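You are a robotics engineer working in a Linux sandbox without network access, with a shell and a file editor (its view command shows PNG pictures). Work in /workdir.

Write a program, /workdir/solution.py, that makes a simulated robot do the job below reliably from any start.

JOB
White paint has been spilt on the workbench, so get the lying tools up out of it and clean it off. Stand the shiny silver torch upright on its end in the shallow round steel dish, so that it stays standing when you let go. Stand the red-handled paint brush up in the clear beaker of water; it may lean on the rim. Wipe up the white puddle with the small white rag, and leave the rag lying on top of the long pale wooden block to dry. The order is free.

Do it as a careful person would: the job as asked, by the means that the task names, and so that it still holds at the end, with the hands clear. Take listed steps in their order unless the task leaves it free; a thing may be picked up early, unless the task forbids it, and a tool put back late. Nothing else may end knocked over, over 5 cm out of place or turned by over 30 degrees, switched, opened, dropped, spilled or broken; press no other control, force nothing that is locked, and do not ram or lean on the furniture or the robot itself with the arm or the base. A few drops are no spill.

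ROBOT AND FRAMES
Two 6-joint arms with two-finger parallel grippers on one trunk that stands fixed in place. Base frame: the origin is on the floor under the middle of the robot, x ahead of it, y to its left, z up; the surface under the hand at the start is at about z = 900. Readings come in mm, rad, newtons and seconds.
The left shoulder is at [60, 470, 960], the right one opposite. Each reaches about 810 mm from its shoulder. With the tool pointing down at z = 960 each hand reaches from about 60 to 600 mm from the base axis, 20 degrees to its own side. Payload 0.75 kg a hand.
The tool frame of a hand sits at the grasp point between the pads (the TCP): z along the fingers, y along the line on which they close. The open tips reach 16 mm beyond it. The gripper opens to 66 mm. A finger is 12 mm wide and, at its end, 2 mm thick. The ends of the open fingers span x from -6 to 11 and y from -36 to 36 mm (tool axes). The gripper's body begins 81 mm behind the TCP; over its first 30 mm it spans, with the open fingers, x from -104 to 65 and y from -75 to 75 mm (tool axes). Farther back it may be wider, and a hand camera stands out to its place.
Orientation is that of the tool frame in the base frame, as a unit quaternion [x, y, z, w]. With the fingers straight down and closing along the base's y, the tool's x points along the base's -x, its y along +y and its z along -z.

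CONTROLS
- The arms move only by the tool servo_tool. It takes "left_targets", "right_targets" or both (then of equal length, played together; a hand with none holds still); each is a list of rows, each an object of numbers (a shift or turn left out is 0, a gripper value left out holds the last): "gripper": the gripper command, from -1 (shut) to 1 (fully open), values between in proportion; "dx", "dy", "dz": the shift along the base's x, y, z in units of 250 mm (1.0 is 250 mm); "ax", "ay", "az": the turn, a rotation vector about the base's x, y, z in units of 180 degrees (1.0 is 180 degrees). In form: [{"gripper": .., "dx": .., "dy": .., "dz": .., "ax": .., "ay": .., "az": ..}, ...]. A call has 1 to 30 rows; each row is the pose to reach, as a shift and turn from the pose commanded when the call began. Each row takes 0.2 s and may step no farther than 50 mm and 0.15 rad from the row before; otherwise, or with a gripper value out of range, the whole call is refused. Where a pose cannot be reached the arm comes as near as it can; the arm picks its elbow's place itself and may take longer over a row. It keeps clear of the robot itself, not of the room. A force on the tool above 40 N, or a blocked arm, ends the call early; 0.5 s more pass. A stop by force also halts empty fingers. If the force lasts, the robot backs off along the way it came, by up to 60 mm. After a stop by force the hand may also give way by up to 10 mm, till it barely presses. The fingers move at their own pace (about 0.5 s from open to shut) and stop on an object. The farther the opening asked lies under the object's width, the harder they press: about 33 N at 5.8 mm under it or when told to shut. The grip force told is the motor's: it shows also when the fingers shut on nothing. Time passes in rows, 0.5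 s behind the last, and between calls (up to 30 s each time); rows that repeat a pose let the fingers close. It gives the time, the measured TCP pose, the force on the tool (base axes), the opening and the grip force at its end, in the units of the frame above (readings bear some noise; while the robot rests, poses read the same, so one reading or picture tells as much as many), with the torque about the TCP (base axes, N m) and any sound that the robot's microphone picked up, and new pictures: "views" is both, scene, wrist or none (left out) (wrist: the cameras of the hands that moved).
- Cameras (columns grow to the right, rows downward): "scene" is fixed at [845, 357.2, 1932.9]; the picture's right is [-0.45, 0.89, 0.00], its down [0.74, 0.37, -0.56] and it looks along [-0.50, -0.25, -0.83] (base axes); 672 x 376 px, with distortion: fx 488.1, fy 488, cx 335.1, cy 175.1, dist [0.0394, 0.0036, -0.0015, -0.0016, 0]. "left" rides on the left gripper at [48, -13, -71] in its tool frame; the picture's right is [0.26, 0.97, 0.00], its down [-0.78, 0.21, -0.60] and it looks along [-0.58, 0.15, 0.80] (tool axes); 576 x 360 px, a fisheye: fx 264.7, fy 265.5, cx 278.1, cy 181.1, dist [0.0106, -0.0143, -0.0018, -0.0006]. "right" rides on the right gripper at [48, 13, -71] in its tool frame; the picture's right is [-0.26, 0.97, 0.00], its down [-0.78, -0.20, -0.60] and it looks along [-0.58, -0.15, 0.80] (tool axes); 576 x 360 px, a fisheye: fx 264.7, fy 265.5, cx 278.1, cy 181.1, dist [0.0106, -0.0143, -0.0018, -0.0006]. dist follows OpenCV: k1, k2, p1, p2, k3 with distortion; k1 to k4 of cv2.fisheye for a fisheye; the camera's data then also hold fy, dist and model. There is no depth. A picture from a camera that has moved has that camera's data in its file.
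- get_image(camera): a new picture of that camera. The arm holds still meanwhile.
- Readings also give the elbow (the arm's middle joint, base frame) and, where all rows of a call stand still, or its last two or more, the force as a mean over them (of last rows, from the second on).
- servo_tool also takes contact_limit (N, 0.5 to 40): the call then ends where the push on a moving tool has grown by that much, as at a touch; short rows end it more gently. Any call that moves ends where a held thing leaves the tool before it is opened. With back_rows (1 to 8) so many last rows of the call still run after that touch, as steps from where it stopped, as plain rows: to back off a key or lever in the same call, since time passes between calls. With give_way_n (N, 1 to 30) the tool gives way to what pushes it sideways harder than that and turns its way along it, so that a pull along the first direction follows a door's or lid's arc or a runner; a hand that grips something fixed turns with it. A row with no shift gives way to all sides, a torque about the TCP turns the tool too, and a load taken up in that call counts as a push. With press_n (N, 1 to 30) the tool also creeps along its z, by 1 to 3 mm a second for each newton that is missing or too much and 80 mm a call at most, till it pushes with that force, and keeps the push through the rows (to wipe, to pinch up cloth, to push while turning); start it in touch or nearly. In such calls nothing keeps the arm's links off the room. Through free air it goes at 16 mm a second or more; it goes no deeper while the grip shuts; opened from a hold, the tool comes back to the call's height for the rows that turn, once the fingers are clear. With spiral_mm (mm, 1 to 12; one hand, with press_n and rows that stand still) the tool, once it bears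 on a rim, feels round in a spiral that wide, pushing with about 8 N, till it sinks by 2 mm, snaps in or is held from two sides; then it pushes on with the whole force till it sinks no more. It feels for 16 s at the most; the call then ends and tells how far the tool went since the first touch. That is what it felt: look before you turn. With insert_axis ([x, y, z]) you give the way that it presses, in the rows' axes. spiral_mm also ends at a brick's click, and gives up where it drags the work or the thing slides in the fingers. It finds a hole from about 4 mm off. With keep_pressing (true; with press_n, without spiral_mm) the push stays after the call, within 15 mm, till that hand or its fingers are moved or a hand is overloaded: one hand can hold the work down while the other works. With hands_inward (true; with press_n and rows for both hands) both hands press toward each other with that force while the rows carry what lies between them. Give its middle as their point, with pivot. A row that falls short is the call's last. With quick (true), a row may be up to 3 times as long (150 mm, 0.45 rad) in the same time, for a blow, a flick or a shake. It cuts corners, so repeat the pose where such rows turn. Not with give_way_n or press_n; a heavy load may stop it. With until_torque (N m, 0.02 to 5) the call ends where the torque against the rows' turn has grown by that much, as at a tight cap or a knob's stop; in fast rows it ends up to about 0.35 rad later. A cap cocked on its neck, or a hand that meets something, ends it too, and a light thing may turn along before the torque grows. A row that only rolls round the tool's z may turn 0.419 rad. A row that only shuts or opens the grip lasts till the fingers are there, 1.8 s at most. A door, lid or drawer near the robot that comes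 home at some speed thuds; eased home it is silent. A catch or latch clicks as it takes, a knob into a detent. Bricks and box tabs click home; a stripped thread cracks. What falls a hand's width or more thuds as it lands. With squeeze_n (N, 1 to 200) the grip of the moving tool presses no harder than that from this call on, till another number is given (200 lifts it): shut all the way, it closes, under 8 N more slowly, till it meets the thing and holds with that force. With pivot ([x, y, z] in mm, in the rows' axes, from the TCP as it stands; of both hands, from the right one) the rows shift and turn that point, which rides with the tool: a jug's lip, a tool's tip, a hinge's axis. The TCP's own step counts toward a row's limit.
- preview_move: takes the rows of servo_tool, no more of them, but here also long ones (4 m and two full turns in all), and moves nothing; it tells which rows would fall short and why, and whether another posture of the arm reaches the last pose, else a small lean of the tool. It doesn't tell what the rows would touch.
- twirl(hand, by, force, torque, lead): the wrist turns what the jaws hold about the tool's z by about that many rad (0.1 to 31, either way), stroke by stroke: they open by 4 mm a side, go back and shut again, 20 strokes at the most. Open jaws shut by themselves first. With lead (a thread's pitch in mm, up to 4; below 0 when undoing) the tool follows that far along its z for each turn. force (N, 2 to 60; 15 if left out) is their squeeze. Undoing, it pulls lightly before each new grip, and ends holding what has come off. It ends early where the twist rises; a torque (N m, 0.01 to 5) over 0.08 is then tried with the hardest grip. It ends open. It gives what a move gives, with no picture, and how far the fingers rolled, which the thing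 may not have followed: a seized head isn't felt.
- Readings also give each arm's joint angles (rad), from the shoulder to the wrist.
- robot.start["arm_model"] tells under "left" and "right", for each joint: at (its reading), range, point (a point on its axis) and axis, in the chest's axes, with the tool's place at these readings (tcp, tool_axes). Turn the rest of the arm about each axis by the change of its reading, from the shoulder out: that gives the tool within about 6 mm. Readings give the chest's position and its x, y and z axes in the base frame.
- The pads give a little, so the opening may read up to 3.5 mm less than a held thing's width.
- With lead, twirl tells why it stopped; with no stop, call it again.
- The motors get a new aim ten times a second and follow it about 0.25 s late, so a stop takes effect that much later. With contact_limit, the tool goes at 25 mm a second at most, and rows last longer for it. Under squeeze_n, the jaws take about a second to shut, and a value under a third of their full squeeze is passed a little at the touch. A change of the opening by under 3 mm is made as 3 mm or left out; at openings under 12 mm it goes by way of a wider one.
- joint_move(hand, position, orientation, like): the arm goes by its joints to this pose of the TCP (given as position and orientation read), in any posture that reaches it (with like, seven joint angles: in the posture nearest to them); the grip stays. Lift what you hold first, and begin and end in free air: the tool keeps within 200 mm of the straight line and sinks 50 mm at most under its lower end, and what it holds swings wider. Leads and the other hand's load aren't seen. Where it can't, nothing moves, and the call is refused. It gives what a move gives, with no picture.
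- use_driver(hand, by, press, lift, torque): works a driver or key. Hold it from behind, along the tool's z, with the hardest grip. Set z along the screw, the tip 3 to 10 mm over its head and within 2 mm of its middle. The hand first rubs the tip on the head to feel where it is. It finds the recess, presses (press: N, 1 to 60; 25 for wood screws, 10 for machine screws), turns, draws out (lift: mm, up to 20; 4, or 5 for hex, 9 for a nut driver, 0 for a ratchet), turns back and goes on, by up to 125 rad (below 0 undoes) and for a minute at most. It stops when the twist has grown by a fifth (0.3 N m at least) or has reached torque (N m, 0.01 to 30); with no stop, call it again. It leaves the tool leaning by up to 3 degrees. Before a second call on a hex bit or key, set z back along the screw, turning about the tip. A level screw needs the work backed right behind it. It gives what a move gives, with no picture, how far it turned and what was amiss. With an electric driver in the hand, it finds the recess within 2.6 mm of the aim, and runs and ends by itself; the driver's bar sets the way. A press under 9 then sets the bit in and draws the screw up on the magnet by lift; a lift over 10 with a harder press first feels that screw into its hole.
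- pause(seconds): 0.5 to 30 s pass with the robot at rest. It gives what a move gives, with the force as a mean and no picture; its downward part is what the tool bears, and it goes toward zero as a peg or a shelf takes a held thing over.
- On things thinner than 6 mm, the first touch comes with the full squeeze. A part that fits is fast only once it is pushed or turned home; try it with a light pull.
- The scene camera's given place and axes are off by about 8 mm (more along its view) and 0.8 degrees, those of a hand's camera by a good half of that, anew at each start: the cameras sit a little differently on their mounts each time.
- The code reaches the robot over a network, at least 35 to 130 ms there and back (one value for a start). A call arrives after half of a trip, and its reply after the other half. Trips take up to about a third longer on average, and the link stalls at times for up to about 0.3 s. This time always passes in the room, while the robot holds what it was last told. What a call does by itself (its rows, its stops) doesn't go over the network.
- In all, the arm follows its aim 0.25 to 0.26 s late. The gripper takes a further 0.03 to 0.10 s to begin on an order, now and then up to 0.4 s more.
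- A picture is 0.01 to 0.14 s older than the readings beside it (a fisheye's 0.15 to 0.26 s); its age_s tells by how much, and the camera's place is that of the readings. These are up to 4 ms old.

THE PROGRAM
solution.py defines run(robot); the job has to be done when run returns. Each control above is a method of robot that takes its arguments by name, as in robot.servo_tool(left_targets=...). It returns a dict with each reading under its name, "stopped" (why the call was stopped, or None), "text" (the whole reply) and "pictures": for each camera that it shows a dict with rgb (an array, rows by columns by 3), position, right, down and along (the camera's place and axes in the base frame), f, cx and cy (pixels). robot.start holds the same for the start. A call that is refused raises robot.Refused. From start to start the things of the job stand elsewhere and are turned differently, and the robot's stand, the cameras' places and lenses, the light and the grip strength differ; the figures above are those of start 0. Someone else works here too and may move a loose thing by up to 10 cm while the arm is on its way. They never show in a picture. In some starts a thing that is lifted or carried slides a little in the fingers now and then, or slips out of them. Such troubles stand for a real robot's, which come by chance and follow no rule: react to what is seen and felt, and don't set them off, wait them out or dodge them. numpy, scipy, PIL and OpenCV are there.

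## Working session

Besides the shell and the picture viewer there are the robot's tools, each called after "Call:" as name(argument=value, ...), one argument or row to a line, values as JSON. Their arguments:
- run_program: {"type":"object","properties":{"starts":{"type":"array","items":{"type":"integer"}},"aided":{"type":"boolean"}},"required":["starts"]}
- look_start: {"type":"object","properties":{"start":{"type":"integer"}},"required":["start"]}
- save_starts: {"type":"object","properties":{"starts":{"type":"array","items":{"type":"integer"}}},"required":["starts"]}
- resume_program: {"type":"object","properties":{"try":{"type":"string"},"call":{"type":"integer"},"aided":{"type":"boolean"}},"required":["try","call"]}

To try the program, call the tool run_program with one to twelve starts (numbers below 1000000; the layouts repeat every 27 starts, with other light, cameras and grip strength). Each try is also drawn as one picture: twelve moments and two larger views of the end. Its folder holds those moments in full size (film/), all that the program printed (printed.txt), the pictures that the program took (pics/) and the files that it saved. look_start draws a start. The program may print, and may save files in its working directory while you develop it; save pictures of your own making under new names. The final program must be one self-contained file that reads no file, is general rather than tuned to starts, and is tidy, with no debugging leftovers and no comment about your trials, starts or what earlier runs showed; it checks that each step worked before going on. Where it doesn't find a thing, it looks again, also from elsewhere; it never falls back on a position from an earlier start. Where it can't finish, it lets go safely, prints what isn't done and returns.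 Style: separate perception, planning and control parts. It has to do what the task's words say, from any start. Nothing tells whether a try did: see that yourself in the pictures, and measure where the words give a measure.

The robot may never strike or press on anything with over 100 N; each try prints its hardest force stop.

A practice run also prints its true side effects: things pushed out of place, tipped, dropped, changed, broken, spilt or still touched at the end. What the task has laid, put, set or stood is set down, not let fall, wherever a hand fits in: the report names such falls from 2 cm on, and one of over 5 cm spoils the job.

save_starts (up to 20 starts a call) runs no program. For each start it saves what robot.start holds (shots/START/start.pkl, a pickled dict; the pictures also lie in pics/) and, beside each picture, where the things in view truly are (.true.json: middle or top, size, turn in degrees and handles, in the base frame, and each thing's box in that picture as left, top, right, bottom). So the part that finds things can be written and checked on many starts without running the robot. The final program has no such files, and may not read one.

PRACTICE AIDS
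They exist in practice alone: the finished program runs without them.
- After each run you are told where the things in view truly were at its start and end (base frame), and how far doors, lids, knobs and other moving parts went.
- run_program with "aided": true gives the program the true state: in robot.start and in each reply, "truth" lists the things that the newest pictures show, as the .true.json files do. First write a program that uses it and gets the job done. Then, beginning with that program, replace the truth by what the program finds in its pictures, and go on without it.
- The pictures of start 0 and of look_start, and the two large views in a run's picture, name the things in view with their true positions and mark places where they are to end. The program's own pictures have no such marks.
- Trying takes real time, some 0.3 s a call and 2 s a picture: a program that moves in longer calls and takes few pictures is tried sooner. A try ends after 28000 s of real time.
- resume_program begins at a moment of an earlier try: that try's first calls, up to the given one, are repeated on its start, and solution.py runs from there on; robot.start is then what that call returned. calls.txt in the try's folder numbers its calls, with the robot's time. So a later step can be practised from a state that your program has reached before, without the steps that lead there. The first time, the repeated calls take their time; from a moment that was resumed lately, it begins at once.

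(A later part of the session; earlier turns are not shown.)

```bash
cd /workdir && wc -l dev/src/* && cat dev/build.sh && ls runs dev dev/exp
```

```text
  246 dev/src/10_geometry.py
  237 dev/src/20_views.py
  196 dev/src/25_shapes.py
   53 dev/src/27_eyes.py
  223 dev/src/30_planning.py
  165 dev/src/40_control.py
  154 dev/src/50_job.py
 1274 total
#!/bin/bash
# build.sh final | dev | truth
cd /workdir
if [ "$1" = final ]; then cat dev/src/*.py > solution.py
else cat dev/src/*.py > solution.py; [ "$1" = truth ] && echo "USE_TRUTH = True" >> solution.py || echo "USE_TRUTH = False" >> solution.py; cat dev/devtail.py $2 >> solution.py; fi
python -c "import ast;ast.parse(open('solution.py').read())"
dev:
build.sh
cam.py
crops.py
devtail.py
exp
lastpics.py
layouts.py
lib.py
montage.py
puddle.py
reg.py
src
t1.py
t10.py
t11.py
t12.py
t13.py
t2.py
t3.py
t4.py
t5.py
t6.py
t7.py
t8.py
t9.py
tplan.py
tplan2.py
truth_table.py

dev/exp:
base.py
e1.py
e2.py
e3.py
e4.py
e5.py
e6.py
e7.py
e8.py
e9.py
f1.py
mk.sh
w1.py
w2.py
w3.py
w4.py

runs:
003_start0
004_start0
005_start2
006_start2
007_start2
009_start2
009_start29
009_start56
010_start29
010_start56
011_start29
011_start56
012_start29
013_start56
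014_start56
015_start3
016_start3
017_start3
017_start5
018_start4
019_start4
020_start4
021_start4
022_start4
023_start4
```

```bash
cd /workdir && cat dev/src/10_geometry.py dev/src/20_views.py
```

```text
"""Clears a paint spill: torch into the dish, brush into the beaker, puddle wiped, rag on the block.

The parts, in order: geometry, perception, planning, control, and the job that ties them together.
Lengths are in mm and angles in rad. Poses are in the base frame unless a name says otherwise.
"""
import itertools
import math
from dataclasses import dataclass

import cv2
import numpy as np
from scipy.spatial.transform import Rotation

# ======================================================================================
# Geometry
# ======================================================================================

BENCH = 900.0
UP = np.array([0.0, 0.0, 1.0])
SIDES = ("left", "right")


def rot_x(angle):
    c, s = math.cos(angle), math.sin(angle)
    return np.array([[1, 0, 0], [0, c, -s], [0, s, c]])


def rot_y(angle):
    c, s = math.cos(angle), math.sin(angle)
    return np.array([[c, 0, s], [0, 1, 0], [-s, 0, c]])


def rot_z(angle):
    c, s = math.cos(angle), math.sin(angle)
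    return np.array([[c, -s, 0], [s, c, 0], [0, 0, 1]])


def turn_matrix(vector):
    return cv2.Rodrigues(np.asarray(vector, float))[0]


def turn_vector(matrix):
    return Rotation.from_matrix(matrix).as_rotvec()


def heading(yaw):
    return np.array([math.cos(yaw), math.sin(yaw), 0.0])


def bearing(vector):
    return math.atan2(vector[1], vector[0])


def length(vectors):
    return np.linalg.norm(vectors, axis=-1)


def pointing(yaw, tilt):
    """Tool axes with the fingers down, swung forward by `tilt` toward `yaw`."""
    return rot_z(yaw) @ rot_y(math.pi - tilt)


class Pose:
    """A place `p` and the axes `R` (as columns) of a frame."""

    def __init__(self, p, R=None):
        self.p = np.array(p, float)
        self.R = np.eye(3) if R is None else np.array(R, float)

    def __matmul__(self, other):
        return Pose(self.p + self.R @ other.p, self.R @ other.R)

    def inverse(self):
        return Pose(-self.p @ self.R, self.R.T)

    def apply(self, points):
        return np.asarray(points, float) @ self.R.T + self.p

    def shifted(self, shift):
        return Pose(self.p + shift, self.R)

    def distance_to(self, other):
        return length(other.p - self.p)

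    def angle_to(self, other):
        return math.acos(np.clip((np.trace(self.R.T @ other.R) - 1) / 2, -1, 1))

    def toward(self, other, share):
        return self.offset_by(share * self.offset_to(other))

    def offset_to(self, other):
        """The shift and the turn (as a rotation vector) that lead to the other pose."""
        return np.concatenate([other.p - self.p, turn_vector(other.R @ self.R.T)])

    def offset_by(self, offset):
        return Pose(self.p + offset[:3], turn_matrix(offset[3:]) @ self.R)

    @property
    def yaw(self):
        return bearing(self.R[:, 0])


# --- The arms. Joints: waist, shoulder, elbow, forearm roll, wrist pitch, wrist roll. ---

SHOULDERS = {"left": np.array([60.0, 470.0, 960.0]), "right": np.array([60.0, -470.0, 960.0])}
JOINT_SIGNS = {"left": np.array([-1, 1, 1, -1, 1, -1]), "right": np.ones(6)}
JOINT_LOW = np.array([-3.054, -1.815, 0.035, -3.054, -1.833, -3.054])
JOINT_HIGH = np.array([3.054, 1.222, 3.107, 3.054, 2.199, 3.054])
UPPER_ARM, FOREARM, HAND_LENGTH, ELBOW_OFFSET = 305.9, 300.0, 199.8, 0.196
FULL_GAP = 66.0


def arm_shape(side, q):
    """The elbow's place, the wrist's place and the tool's pose at the joint angles q."""
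    waist = rot_z(q[0])
    elbow = SHOULDERS[side] + waist @ rot_y(q[1] + ELBOW_OFFSET)[:, 2] * UPPER_ARM
    forearm = waist @ rot_y(q[1] + q[2])
    wrist = elbow + forearm[:, 2] * FOREARM
    axes = forearm @ rot_z(q[3]) @ rot_y(q[4]) @ rot_z(q[5])
    return elbow, wrist, Pose(wrist + axes[:, 2] * HAND_LENGTH, axes)


def joints_for(side, tool):
    """The joint angles for a tool pose (elbow up, wrist unflipped), or None if it lies too far off."""
    reach = tool.p - tool.R[:, 2] * HAND_LENGTH - SHOULDERS[side]
    cos_bend = (reach @ reach - UPPER_ARM ** 2 - FOREARM ** 2) / (2 * UPPER_ARM * FOREARM)
    if abs(cos_bend) >= 1:
        return None
    bend = math.acos(cos_bend)
    lean = (math.atan2(length(reach[:2]), reach[2])
            - math.atan2(FOREARM * math.sin(bend), UPPER_ARM + FOREARM * cos_bend))
    waist = bearing(reach)
    wrist = (rot_z(waist) @ rot_y(lean + bend)).T @ tool.R
    return np.array([waist, lean - ELBOW_OFFSET, bend + ELBOW_OFFSET, bearing(wrist[:, 2]),
                     math.acos(np.clip(wrist[2, 2], -1, 1)), math.atan2(wrist[2, 1], -wrist[2, 0])])


def ball_row(start, end, count):
    """Balls (x, y, z, radius) spread evenly between two balls."""
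    return np.linspace(start, end, count)


def moved_balls(pose, balls):
    return np.column_stack([pose.apply(balls[:, :3]), balls[:, 3]])


FINGER_BALLS = np.vstack([ball_row((2, s * 35, 10, 6), (0, s * 50, -62, 22), 5) for s in (-1, 1)])
# Two convex pieces that enclose a finger, as sections (z, span in x, span in y outward from its pad).
FINGER_SECTIONS = (((19, (-8, 14), (-4, 7)), (-48, (-24, 29), (-1, 27)), (-75, (-30, 29), (2, 30))),
                   ((-36, (-10, 28), (2, 38)), (-75, (-40, 30), (2, 52))))
CAMERA_MOUNT_BALLS = np.array([(-82, -15, -103, 22), (-82, 15, -103, 22), (-86, 0, -125, 28)], float)
PALM_BALLS = np.vstack([
    [(x, y, -101, 20) for x in (-45, 0, 35) for y in (-55, 0, 55)],
    [(48, -13, -78, 20), (48, 13, -78, 20), (0, 0, -140, 48)],
    CAMERA_MOUNT_BALLS])


def arm_balls(side, q, fingers=True):
    """Balls that enclose an arm from the middle of its upper arm on."""
    elbow, wrist, tool = arm_shape(side, q)
    links = [ball_row((*(SHOULDERS[side] + elbow) / 2, 40), (*elbow, 60), 3),
             ball_row((*elbow, 55), (*wrist, 42), 7), moved_balls(tool, PALM_BALLS)]
    return np.vstack(links + [moved_balls(tool, FINGER_BALLS)] * fingers)


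class Calibration:
    """How an arm truly lies against its joint readings, learned from where its camera is found to be.

    The unknowns: six joint offsets, the sag of shoulder, elbow and wrist under their load,
    the arm's place on the bench map, and the camera's seat on the hand.
    """

    SPREAD = np.array([0.025, 0.02, 0.025, 0.05, 0.05, 0.04, 0.008, 0.008, 0.008,
                       4, 4, 3, 3, 3, 3, 0.008, 0.008, 0.008])
    NOISE = np.array([1.5, 1.5, 1.5, 0.006, 0.006, 0.006])

    def __init__(self, side):
        self.side = side
        self.unknowns = np.zeros(len(self.SPREAD))
        self.covariance = np.diag(self.SPREAD ** 2)

    @staticmethod
    def _offsets(q, unknowns):
        upper, fore = math.sin(q[1] + ELBOW_OFFSET), math.sin(q[1] + q[2])
        hand = fore * math.cos(q[4]) + math.cos(q[1] + q[2]) * math.sin(q[4]) * math.cos(q[3])
        loads = np.array([1.7 * upper + fore + 0.2 * hand, fore + 0.2 * hand, hand * math.cos(q[3])])
        offsets = unknowns[:6].copy()
        offsets[[1, 2, 4]] += unknowns[6:9] * loads
        return offsets

    def _tool(self, q, unknowns):
        return arm_shape(self.side, q + self._offsets(q, unknowns))[2].shifted(unknowns[9:12])

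    def _carrier(self, q, unknowns):
        return self._tool(q, unknowns) @ Pose(unknowns[12:15], turn_matrix(unknowns[15:]))

    def tool(self, q):
        """The true pose of the tool."""
        return self._tool(q, self.unknowns)

    def carrier(self, q):
        """The pose that the tool would have if its camera sat just where it is said to."""
        return self._carrier(q, self.unknowns)

    def balls(self, q, fingers=True):
        return arm_balls(self.side, q + self._offsets(q, self.unknowns), fingers) + (*self.unknowns[9:12], 0)

    def joints(self, tool):
        """The joint readings at which the tool truly has this pose, or None if it is out of reach."""
        q = joints_for(self.side, tool.shifted(-self.unknowns[9:12]))
        if q is None:
            return None
        q = q - self._offsets(q, self.unknowns)
        return q if (q > JOINT_LOW).all() and (q < JOINT_HIGH).all() else None

    def learn(self, q, carrier):
        expected = self.carrier(q)
        slope = np.column_stack([expected.offset_to(self._carrier(q, self.unknowns + step)) * 1e5
                                 for step in 1e-5 * np.eye(len(self.SPREAD))])
        spread = self.covariance @ slope.T
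        gain = spread @ np.linalg.inv(slope @ spread + np.diag(self.NOISE ** 2))
        self.unknowns = self.unknowns + gain @ expected.offset_to(carrier)
        self.covariance = self.covariance - gain @ spread.T


# --- The things. A long thing's x runs from its middle to the end it is to stand on. ---

TORCH_LENGTH, TORCH_HEAD = 167.0, 22.0
BRUSH_LENGTH, BRUSH_WIDTH, BRUSH_THICKNESS = 220.0, 51.0, 17.0
DISH_RADIUS, DISH_HEIGHT, DISH_FLOOR = 75.0, 41.5, 12.5
BEAKER_RADIUS, BEAKER_HEIGHT, BEAKER_FLOOR, BEAKER_WATER = 47.0, 120.0, 4.0, 68.0
BLOCK_LENGTH, BLOCK_WIDTH, BLOCK_HEIGHT = 160.0, 60.0, 20.0
RAG_LENGTH, RAG_WIDTH = 96.0, 45.0

THING_BALLS = {
    "torch": ball_row((-66, 0, 0, 19), (64, 0, 0, 25), 6),
    "brush": np.vstack([ball_row((-98, 0, 0, 12), (10, 0, 0, 14), 6),
                        *(ball_row((30, y, 0, 13), (99, y, 0, 13), 4) for y in (-14, 14))]),
    "block": np.vstack([ball_row((-62, y, 0, 20), (62, y, 0, 20), 6) for y in (-13, 13)]),
    "rag": ball_row((-30, 0, 0, 20), (30, 0, 0, 20), 3),
}
FOOT_DOWN = rot_y(math.pi / 2)
# How each thing rests on the bench: the height of its middle (of a vessel: of its foot) and its axes at yaw 0.
RESTING = {"torch": (19.0, rot_y(-0.05)), "brush": (8.5, np.eye(3)), "block": (BLOCK_HEIGHT / 2, np.eye(3)),
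           "rag": (3.0, np.eye(3)), "dish": (0.0, FOOT_DOWN), "beaker": (0.0, FOOT_DOWN), "puddle": (0.0, FOOT_DOWN)}
VESSELS = {"dish": (DISH_RADIUS, DISH_HEIGHT), "beaker": (BEAKER_RADIUS, BEAKER_HEIGHT)}


# ======================================================================================
# Perception: pictures, and where their cameras truly were
# ======================================================================================

class Grid:
    """A raster over the bench, with rows along x and columns along y."""

    def __init__(self, low, high, step):
        self.low, self.step = np.array(low[:2], float), step
        axes = [np.arange(a, b, step) for a, b in zip(low[:2], high[:2])]
        self.xy = np.stack(np.meshgrid(*axes, indexing="ij"), axis=-1)

    @classmethod
    def around(cls, point, reach, step):
        return cls(point[:2] - reach, point[:2] + reach + step / 2, step)

    def at_height(self, z):
        return np.dstack([self.xy, np.full(self.xy.shape[:2], z)])

    def place(self, index):
        return self.low + np.asarray(index) * self.step


def blurred(image, sigma):
    return cv2.GaussianBlur(image, (0, 0), sigma)


def grown(mask, pixels):
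    """The mask grown by so many pixels; shrunk if the number is negative."""
    disc = cv2.getStructuringElement(cv2.MORPH_ELLIPSE, (2 * abs(pixels) + 1,) * 2)
    return (cv2.dilate if pixels > 0 else cv2.erode)(mask.astype(np.uint8), disc) > 0


class View:
    """A picture with its camera. `free` marks the pixels that the robot does not cover."""

    def __init__(self, picture):
        self.rgb = self.colour = np.asarray(picture["rgb"], np.float32)
        u, _, v = np.linalg.svd(np.array([picture["right"], picture["down"], picture["along"]], float).T)
        self.pose = Pose(picture["position"], u @ v)
        self.focal = np.array([picture["f"], picture.get("fy", picture["f"])])
        self.centre = np.array([picture["cx"], picture["cy"]])
        self.dist = np.array(picture["dist"], float)
        self.fisheye = picture.get("model") == "fisheye"
        self.free = np.ones(self.rgb.shape[:2], bool)
        if self.fisheye:
            rows, columns = np.indices(self.free.shape)
            self.free = np.hypot(columns - self.centre[0], rows - self.centre[1]) < 1.07 * self.focal[0]
        self.carrier, self.mount = self.pose, Pose((0, 0, 0))
        self.clues = None

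    def mount_on(self, read):
        """Notes that the camera rides on a hand which has this read pose."""
        self.carrier, self.mount = read, read.inverse() @ self.pose

    def carry_to(self, carrier):
        self.carrier, self.pose = carrier, carrier @ self.mount

    def directions(self, points):
        """The points in the camera's own axes."""
        return (np.asarray(points, float) - self.pose.p) @ self.pose.R

    def project(self, points):
        x, y, z = np.moveaxis(self.directions(points), -1, 0)
        k = self.dist
        if self.fisheye:
            radius = np.hypot(x, y) + 1e-9
            angle = np.minimum(np.arctan2(radius, z), 1.5)
            a2 = angle * angle
            scale = angle * (1 + a2 * (k[0] + a2 * (k[1] + a2 * (k[2] + a2 * k[3])))) / radius
            u, v = x * scale, y * scale
        else:
            x, y = np.clip(x / np.maximum(z, 1), -2, 2), np.clip(y / np.maximum(z, 1), -2, 2)
            r2 = x * x + y * y
            scale = 1 + r2 * (k[0] + r2 * (k[1] + r2 * k[4]))
            u = x * scale + 2 * k[2] * x * y + k[3] * (r2 + 2 * x * x)
            v = y * scale + 2 * k[3] * x * y + k[2] * (r2 + 2 * y * y)
        return np.stack([u, v], axis=-1) * self.focal + self.centre

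    def sample(self, images, points):
        """The values of each image at a 2-D array of points; zero outside the picture."""
        pixels = self.project(points).astype(np.float32)
        return [cv2.remap(np.asarray(image, np.float32), pixels, None, cv2.INTER_LINEAR) for image in images]

    def pixel_size(self, points):
        """How much of a level surface one pixel spans at these points."""
        offset = np.asarray(points) - self.pose.p
        distance = length(offset)
        return distance / self.focal[0] * np.sqrt(distance / np.maximum(np.abs(offset[..., 2]), 1))

    def hide(self, corners):
        """Marks what the convex body with these corners covers."""
        corners = corners[self.directions(corners)[:, 2] > 5]
        if len(corners) > 2:
            covered = np.zeros(self.free.shape, np.uint8)
            cv2.fillConvexPoly(covered, cv2.convexHull(self.project(corners).round().astype(np.int32)), 1)
            self.free &= covered == 0

    def hide_balls(self, balls):
        shell = np.array([v for v in itertools.product((-1, 0, 1), repeat=3) if any(v)], float)
        for ball in balls:
            self.hide(ball[:3] + ball[3] * shell / length(shell)[:, None])

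    def hide_fingers(self, read, gap):
        for side, sections in itertools.product((-1, 1), FINGER_SECTIONS):
            self.hide(read.apply([(x, side * (gap / 2 + y), z) for z, xs, ys in sections for x in xs for y in ys]))

    def balance(self):
        """Scales the colours so that the bare bench is (1, 1, 1)."""
        colour, free = self.sample([blurred(self.rgb, 1.0), self.free], Grid((360, -560), (680, 560), 4).at_height(BENCH))
        colour = colour[free > 0.99] if (free > 0.99).sum() > 100 else self.rgb[self.free]
        gray = colour.mean(axis=1)
        self.colour = self.rgb / np.median(colour[gray <= 1.8 * np.percentile(gray, 25)], axis=0).clip(5)


def robust_fit(residuals, start, spread, scales):
    """Fits parameters to 2-D residuals that hold outliers; a prior of width `spread` draws them to zero."""
    x = np.array(start, float)
    for scale in np.repeat(scales, 3):
        r = residuals(x)
        slope = np.stack([(residuals(x + step) - r) * 1e3 for step in np.diag(spread * 1e-3)], axis=-1)
        weight = 1 / (1 + (r * r).sum(axis=1) / scale ** 2)
        normal = np.einsum("n,nai,naj->ij", weight, slope, slope) + np.eye(len(x))
        x -= spread * np.linalg.solve(normal, np.einsum("n,nai,na->i", weight, slope, r) + x / spread)
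    return x


def bench_hits(camera, directions):
    """Where rays, given in the camera's own axes, meet the bench top."""
    rays = directions @ camera.R.T
    return (camera.p + rays * (BENCH - camera.p[2]) / rays[:, 2:])[:, :2]


def on_bench(xy, height=0.0):
    xy = np.asarray(xy)[..., :2]
    return np.concatenate([xy, np.full((*xy.shape[:-1], 1), BENCH + height)], axis=-1)


class BenchMap:
    """The mottling of the bench top from above. Matching it tells where a camera truly is.

    It is built from several views at once, which are corrected against each other on the way.
    """

    GRID = Grid((240, -640), (880, 620), 2.0)
    PATCH = 11
    PASSES = ((44, (10, 4, 1.5)), (12, (2, 1)), (6, (1, 0.7)))

    def __init__(self, views):
        given = [view.carrier for view in views]
        spread = np.concatenate([np.repeat((6.0, 0.06) if view.fisheye else (8.0, 0.014), 3) for view in views])
        heights = np.array([view.pose.p[2] - BENCH for view in views])
        offsets = np.zeros(len(spread))
        for search, scales in self.PASSES:
            textures = [self._texture(view) for view in views]
            ties = []
            for i, j in itertools.combinations(range(len(views)), 2):
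                here, there = self._match(textures[i], textures[j], search)
                ties.append((i, j, views[i].directions(on_bench(here)), views[j].directions(on_bench(there))))

            def residuals(x):
                cameras = [carrier.offset_by(offset) @ view.mount
                           for view, carrier, offset in zip(views, given, x.reshape(-1, 6))]
                # Without this factor, lowering all cameras would pass for a better fit.
                scale = np.sqrt(heights / np.abs([camera.p[2] - BENCH for camera in cameras]))
                return np.vstack([(bench_hits(cameras[i], a) - bench_hits(cameras[j], b)) * scale[i] * scale[j]
                                  for i, j, a, b in ties])

            offsets = robust_fit(residuals, offsets, spread, scales)
            for view, carrier, offset in zip(views, given, offsets.reshape(-1, 6)):
                view.carry_to(carrier.offset_by(offset))
        self.total = self.weight = np.zeros(self.GRID.xy.shape[:2], np.float32)
        for view in views:
            self.add(view)

    def add(self, view):
        texture, seen = self._texture(view)
        weight = (seen / np.maximum(view.pixel_size(self.GRID.at_height(BENCH)), 1.0) ** 2).astype(np.float32)
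        self.total, self.weight = self.total + weight * texture, self.weight + weight

    def register(self, view):
        """Corrects the view's camera. Returns False, and leaves it as it was, if too little matches."""
        known = (self.total / np.maximum(self.weight, 1e-6), self.weight > 0)
        expected, offset = view.carrier, np.zeros(6)
        for search, scales in ((20, (6, 3, 1.5)), self.PASSES[-1]):
            seen, mapped = self._match(self._texture(view), known, search)
            directions = view.directions(on_bench(seen))

            def residuals(x):
                return bench_hits(expected.offset_by(x) @ view.mount, directions) - mapped

            offset = robust_fit(residuals, offset, np.repeat((4.0, 0.025), 3), scales)
            view.carry_to(expected.offset_by(offset))
        view.inliers = int((length(residuals(offset)) < 1.5).sum())
        view.offset = offset
        if view.inliers < 45:
            view.carry_to(expected)
        return view.inliers >= 45

    def _texture(self, view):
        """The fine light and dark of the bare bench, and where the view shows it."""
        points = self.GRID.at_height(BENCH)
        colour = blurred(view.colour, 0.7)
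        gray = colour.mean(axis=2)
        bare = view.free & (gray > 0.35) & (gray < 1.8) & (np.ptp(colour, axis=2) < 0.3 * gray + 0.05)
        shade, seen = view.sample([np.log(gray + 0.08), grown(bare, -2)], points)
        seen = (seen > 0.99) & (length(points - view.pose.p) < 2.4 * (view.pose.p[2] - BENCH))
        mask = seen.astype(np.float32)
        fine, coarse = (blurred(shade * mask, mm / self.GRID.step) / (blurred(mask, mm / self.GRID.step) + 1e-3)
                        for mm in (1.5, 7))
        return np.clip(fine - coarse, -0.08, 0.08) * mask, seen

    def _match(self, first, second, search):
        """Places in the first texture and the places in the second that look the same."""
        (a, a_seen), (b, b_seen) = first, second
        half, reach = self.PATCH, self.PATCH + int(search / self.GRID.step)
        a_share, b_share = (cv2.blur(m.astype(np.float32), (2 * half + 1,) * 2) for m in (a_seen, b_seen))
        usable = np.argwhere((a_share > 0.75) & (b_share > 0.5))
        inside = ((usable >= half) & (usable < np.array(a.shape) - half)).all(axis=1)
        stride = int(np.clip(math.sqrt(len(usable) / 150), 4, 14))
        pairs = []
        for i, j in usable[inside & (usable % stride == 0).all(axis=1)]:
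            top, left = max(i - reach, 0), max(j - reach, 0)
            score = cv2.matchTemplate(b[top:i + reach + 1, left:j + reach + 1],
                                      a[i - half:i + half + 1, j - half:j + half + 1], cv2.TM_CCOEFF_NORMED)
            _, best, _, (x, y) = cv2.minMaxLoc(score)
            if best > 0.5 and 0 < x < score.shape[1] - 1 and 0 < y < score.shape[0] - 1:
                pairs.append((i, j, top + half + y + peak_offset(*score[y - 1:y + 2, x]),
                              left + half + x + peak_offset(*score[y, x - 1:x + 2])))
        pairs = np.reshape(pairs, (-1, 4))
        return self.GRID.place(pairs[:, :2]), self.GRID.place(pairs[:, 2:])


def peak_offset(before, peak, after):
    return 0.5 * (before - after) / min(before - 2 * peak + after, -1e-6)
```

```bash
cd /workdir && cat dev/src/25_shapes.py dev/src/27_eyes.py
```

```text
# ======================================================================================
# Perception: finding things by their shapes
# ======================================================================================

def ramp(values, low, high):
    return np.clip((values - low) / (high - low), 0, 1)


class Clues:
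    """What each pixel of a view tells: the direction of an edge, and how well it fits some tints."""

    def __init__(self, view):
        self.view, self.cache = view, {}
        shade = np.log(blurred(view.colour, 0.8) + 0.2)
        red, green, blue = np.moveaxis(shade, -1, 0)
        across, down = (cv2.Sobel(shade, cv2.CV_32F, *order, scale=1 / 8) for order in ((1, 0), (0, 1)))
        xx, xy, yy = ((a * b).mean(axis=2) for a, b in ((across, across), (across, down), (down, down)))
        strongest = cv2.dilate(xx + yy, np.ones((5, 5))) + 0.03 ** 2
        self.layers = {
            "edge": np.dstack([yy - xx, -2 * xy]) / strongest[..., None],
            "pale": ramp(shade.min(axis=2), 0.45, 0.8) * ramp(np.ptp(shade, axis=2), 0.35, 0.2),
            "red": ramp(red - green - np.maximum(green - blue, 0), 0.15, 0.4),
            "wood": ramp(red - blue, 0.15, 0.3) * ramp(red - green, 0.42, 0.3) * ramp(green, 0.45, 0.7),
            "blue": ramp(blue - red, 0.03, 0.15),
            "free": np.ones_like(red)}

    @classmethod
    def of(cls, view):
        if view.clues is None:
            view.clues = cls(view)
        return view.clues

    def at(self, layer, pixels, blur):
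        if (layer, blur) not in self.cache:
            self.cache[layer, blur] = blurred((self.layers[layer].T * self.view.free.T).T.copy(), blur)
        return cv2.remap(self.cache[layer, blur], pixels.astype(np.float32), None, cv2.INTER_LINEAR)


def ring(x, width, thickness, count, faces=0):
    """Edge points around an oval section. With `faces` (+1 or -1), the body hides those on its far side."""
    angles = np.linspace(0, 2 * math.pi, count, endpoint=False)
    cos, sin, zero = np.cos(angles), np.sin(angles), np.zeros(count)
    return np.column_stack([zero + x, width * cos, thickness * sin, zero, -width * sin, thickness * cos,
                            zero + faces, abs(faces) * cos, abs(faces) * sin])


def straight(start, end, count):
    """Edge points along a line."""
    points = np.linspace(start, end, count + 2)[1:-1]
    return np.column_stack([points, np.tile(np.subtract(end, start), (count, 1)), np.zeros((count, 3))])


def rectangle(half_x, half_y, z):
    corners = [(-half_x, -half_y, z), (half_x, -half_y, z), (half_x, half_y, z), (-half_x, half_y, z)]
    return np.vstack([straight(corners[i - 1], corners[i], 10 if i % 2 else 4) for i in range(4)])


def spots(xs, ys, z=0.0):
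    return np.array([(x, y, z) for x in xs for y in ys], float)


def circle_spots(radius, count):
    """Points around the x axis."""
    return ring(0, radius, radius, count)[:, :3]


class Shape:
    """How a thing looks, in its own frame.

    edges: rows of a point, the edge's direction there, and the side from which it can be seen.
    sections: rows of (x, half width, half thickness) of a rounded body, whose outline counts as edges.
    patches: (tint, weight, points); a negative weight asks for the tint to be absent.
    """

    def __init__(self, edges=None, sections=None, patches=(), edge_weight=1.0):
        self.edges = np.zeros((0, 9)) if edges is None else np.vstack(edges)
        self.sections = np.zeros((0, 2, 3))
        if sections is not None:
            known = np.array(sections, float)
            xs = np.linspace(known[0, 0], known[-1, 0], math.ceil(np.ptp(known[:, 0]) / 9) + 1)
            rows = np.column_stack([np.interp(xs, known[:, 0], column) for column in known.T])
            self.sections = np.stack([(rows[:-1] + rows[1:]) / 2, rows[1:]], axis=1)
        self.patches, self.edge_weight = patches, edge_weight * (edges is not None)
        self.total_weight = self.edge_weight + sum(weight for _, weight, _ in patches if weight > 0)

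    def _outline(self, eyes):
        """For each camera place: edge points, a second point along each edge, and which ones show."""
        points, along, faces = np.split(self.edges, 3, axis=1)
        towards = eyes[:, None] - points
        shows = ((towards * faces)[..., 0] >= 0) | ((towards * faces)[..., 1:].sum(axis=-1) >= 0)
        pairs = [np.broadcast_to(np.stack([points, points + along / length(along)[:, None]], axis=1),
                                 (len(eyes), len(points), 2, 3))]
        x, width, thickness = np.moveaxis(self.sections, -1, 0)
        y, z = eyes[:, 1, None, None] / width, eyes[:, 2, None, None] / thickness
        distance = np.hypot(y, z)
        for sign in (-1, 1):
            angle = np.arctan2(z, y) + sign * np.arccos(1 / np.maximum(distance, 1))
            pairs.append(np.stack([x + 0 * angle, width * np.cos(angle), thickness * np.sin(angle)], axis=-1))
            shows = np.hstack([shows, distance[..., 0] > 1.2])
        pairs = np.concatenate(pairs, axis=1)
        return pairs[:, :, 0], pairs[:, :, 1], shows

    def _evidence(self, clues, places, axes, blur):
        """What one view shows of the edges and of each patch: how much is found, and how much is in sight."""
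        view = clues.view
        blur = max(1.0, round(2 * blur * view.focal[0] / np.median(length(places - view.pose.p))) / 2)
        evidence = np.zeros((2, len(places), 1 + len(self.patches)))

        def pixels(points):
            return view.project(points @ axes.transpose(0, 2, 1) + places[:, None])

        if self.edge_weight:
            points, beyond, shows = self._outline(((view.pose.p - places)[:, None] @ axes)[:, 0])
            at = pixels(points)
            u, v = np.moveaxis(pixels(beyond) - at, -1, 0)
            wanted = np.dstack([u * u - v * v, 2 * u * v]) / (u * u + v * v + 1e-9)[..., None]
            # Blurring thins an edge out; the factor makes up for that.
            found = (clues.at("edge", at, blur) * wanted).sum(axis=-1) * math.hypot(1, 0.7 * blur)
            evidence[..., 0] = [(values * shows).mean(axis=1) for values in (found, clues.at("free", at, blur))]
        for k, (tint, _, points) in enumerate(self.patches, 1):
            at = pixels(points)
            evidence[..., k] = [clues.at(layer, at, blur).mean(axis=1) for layer in (tint, "free")]
        return evidence

    def match(self, views, places, axes, blur):
        """How well the shape fits the views in each of many poses, from 0 to 1. `blur` is in mm."""
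        weights = np.array([self.edge_weight] + [weight for _, weight, _ in self.patches])
        evidence = np.zeros((2, len(places), len(weights)))
        for clues, start in itertools.product(map(Clues.of, views), range(0, len(places), 2000)):
            in_sight = clues.at("free", clues.view.project(places[None, start:start + 2000]), 30.0)[0] > 0.03
            part = start + np.flatnonzero(in_sight)
            if len(part):
                evidence[:, part] += self._evidence(clues, places[part], axes[part], blur)
        found, seen = evidence
        return found / np.maximum(seen, 0.6) @ weights / self.total_weight

    def fit(self, views, pose, moves, tries, coarse=4.0):
        """The best-fitting pose and its match.

        The poses tried first are `pose` moved by `tries` @ `moves`, where a move is a shift and a turn.
        The best few of them are then refined, from a blur of `coarse` mm downward.
        """
        def match(steps, blur):
            offsets = steps.reshape(-1, len(moves)) @ moves
            axes = Rotation.from_rotvec(offsets[:, 3:]).as_matrix() @ pose.R
            return self.match(views, pose.p + offsets[:, :3], axes, blur).reshape(steps.shape[:-1])

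        scores, leads = match(tries, coarse), []
        for _ in range(6):
            leads.append(tries[np.argmax(scores)])
            scores[np.abs(tries - leads[-1]).max(axis=1) < 1.5] = -math.inf
        leads, random = np.array(leads, float), np.random.default_rng(0)
        for stride, share in ((0.6, 1), (0.5, 1), (0.4, 0.5), (0.3, 0.5), (0.2, 0.25), (0.15, 0.25), (0.08, 0.25)):
            around = random.normal(0, stride, (1, 25 * len(moves), len(moves)))
            around[:, 0] = 0
            scores = match(leads[:, None] + around, coarse * share)
            leads += around[0, scores.argmax(axis=1)]
        best = scores.max(axis=1).argmax()
        return pose.offset_by(leads[best] @ moves), float(scores.max())


def lattice(*reaches):
    """All whole-numbered steps up to these reaches, either way."""
    return np.array(list(itertools.product(*(range(-reach, reach + 1) for reach in reaches))), float)


TORCH_OUTLINE = dict(
    edges=[ring(-83.5, 14.5, 14.5, 12, -1), ring(83.5, TORCH_HEAD, TORCH_HEAD, 16, 1)],
    sections=[(-83, 14.7, 14.7), (28, 15, 15), (58, TORCH_HEAD, TORCH_HEAD), (83, TORCH_HEAD, TORCH_HEAD)])
BRUSH_OUTLINE = dict(
    edges=[straight((x, -22, 7), (x, 22, 7), 4) for x in (16, 55)],
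    sections=[(-110, 3, 3), (-105, 9.5, 6), (-97, 13.5, 8), (-82, 15.7, 8.5), (-65, 14.8, 8.5), (-45, 11.5, 7),
              (-29, 10.2, 6.5), (-20, 12.5, 6.5), (-10, 18, 7), (0, 22, 7), (14, 25, 7), (105, 25.5, 7)])
BRUSH_HANDLE = np.vstack([spots(range(-88, -55, 10), (-7, 7)), spots((-45, -30, -15), (0,)), spots((0, 8), (-13, 0, 13))])

SHAPES = {
    "torch": Shape(**TORCH_OUTLINE, patches=[("pale", 1, spots(range(-72, 80, 12), (0,))),
                                             ("pale", -1, spots((-105, -60, -20, 20, 108), (-36, 36)))]),
    "raised torch": Shape(**TORCH_OUTLINE),
    "brush": Shape(**BRUSH_OUTLINE, patches=[("red", 1, BRUSH_HANDLE), ("pale", 0.4, spots((28, 44), (-15, 0, 15))),
                                             ("red", -1, spots((-125, -80, -35, 45, 80), (-28, 28)))]),
    "block": Shape([rectangle(BLOCK_LENGTH / 2, BLOCK_WIDTH / 2, BLOCK_HEIGHT / 2)],
                   patches=[("wood", 1, spots((-70, -55, 0, 55, 70), (-20, 0, 20), BLOCK_HEIGHT / 2))]),
    "rag": Shape([rectangle(RAG_LENGTH / 2, RAG_WIDTH / 2, 2)],
                 patches=[("pale", 1, spots(range(-36, 37, 12), (-12, 0, 12))),
                          ("pale", -1, np.vstack([spots((-30, 0, 30), (-34, 34)), spots((-62, 62), (-12, 12))]))]),
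    "dish": Shape([ring(-DISH_HEIGHT, DISH_RADIUS, DISH_RADIUS, 48), ring(-DISH_FLOOR, 63, 63, 16)],
                  patches=[("pale", 0.3, circle_spots(40, 12) - (30, 0, 0))]),
    "beaker": Shape([ring(-BEAKER_HEIGHT, BEAKER_RADIUS, BEAKER_RADIUS, 10), ring(-BEAKER_WATER, 44, 44, 28),
                     ring(0, 39, 39, 28, -1)], [(-BEAKER_WATER, 44, 44), (0, 39, 39)],
                    patches=[("blue", 0.4, np.vstack([circle_spots(22, 6) - (z, 0, 0) for z in (10, 55)]))]),
    "puddle": Shape(patches=[("pale", 1, np.vstack([circle_spots(10, 4), circle_spots(26, 12)])),
                             ("pale", -2, circle_spots(55, 16))]),
}


# ======================================================================================
# Perception: what is where
# ======================================================================================

WORK_AREA = Grid((250, -620), (790, 640), 10.0)
FULL_TURN = 2 * math.pi
# The turn after which a thing looks the same again; 0 for a round one.
PERIODS = {"torch": FULL_TURN, "brush": FULL_TURN, "block": math.pi, "rag": math.pi, "dish": 0, "beaker": 0, "puddle": 0}
LEAST_MATCH = {"torch": 0.5, "brush": 0.5, "block": 0.5, "rag": 0.5, "dish": 0.3, "beaker": 0.3, "puddle": 0.5}


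def level_moves(step, turn):
    return np.array([(step, 0, 0, 0, 0, 0), (0, step, 0, 0, 0, 0), (0, 0, 0, 0, 0, turn)], float)


def find_resting(name, views, centre=None, reach=None, lift=0.0):
    """The pose and the match of a thing that rests on the bench, or `lift` above it.

    It is sought within `reach` of `centre`, or else all over the bench.
    """
    shape, (height, axes), step = SHAPES[name], RESTING[name], WORK_AREA.step
    places = (WORK_AREA if centre is None else Grid.around(centre, reach, step)).at_height(BENCH + height + lift)
    turns = np.arange(max(1, round(PERIODS[name] / 0.15)))
    if PERIODS[name]:
        tint = sum(Clues.of(view).at(shape.patches[0][0], view.project(places), 2.0) for view in views)
        places = places[tint >= min(0.4, tint.max())]
    tries = np.array([(x / step, y / step, turn) for x, y, _ in places.reshape(-1, 3) for turn in turns])
    moves = level_moves(step, 0.15 * bool(PERIODS[name]))
    return shape.fit(views, Pose(on_bench((0, 0), height + lift), axes), moves, tries)


def find_held(name, view, tool, hold):
    """The pose in the tool frame, and the match, of a thing that may have slid or swung in the fingers."""
    x, y, z = tool.R.T
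    shifts = [(*shift, 0, 0, 0) for shift in (6 * x, 5 * z, 3 * y)]
    thing = tool @ hold
    turns = [(*np.cross(turn, thing.p - tool.p), *turn) for turn in (0.08 * y, 0.025 * z, 0.025 * x)]
    shape = SHAPES["raised torch" if name == "torch" else name]
    pose, match = shape.fit([view], thing, np.array(shifts + turns), lattice(4, 3, 1, 6, 0, 0), coarse=2.4)
    return tool.inverse() @ pose, match


def find_standing(name, views, vessel):
    """The pose and the match of the torch standing in the dish, or of the brush leaning in the beaker."""
    if name == "torch":
        upright = Pose(on_bench(vessel.p, DISH_FLOOR + TORCH_LENGTH / 2), FOOT_DOWN)
        return SHAPES["raised torch"].fit(views, upright, level_moves(4, 0)[:2], lattice(11, 11), coarse=3.0)
    upright = Pose(on_bench(vessel.p, BRUSH_LENGTH / 2 - 4), FOOT_DOWN)
    moves = np.diag((8, 8, 4, 0.14, 0.14, 0.4)) + np.array(
        [(0,) * 6] * 3 + [(0, -8, 0, 0, 0, 0), (8, 0, 0, 0, 0, 0), (0,) * 6])
    return SHAPES["brush"].fit(views, upright, moves, lattice(1, 1, 0, 4, 4, 4))
```

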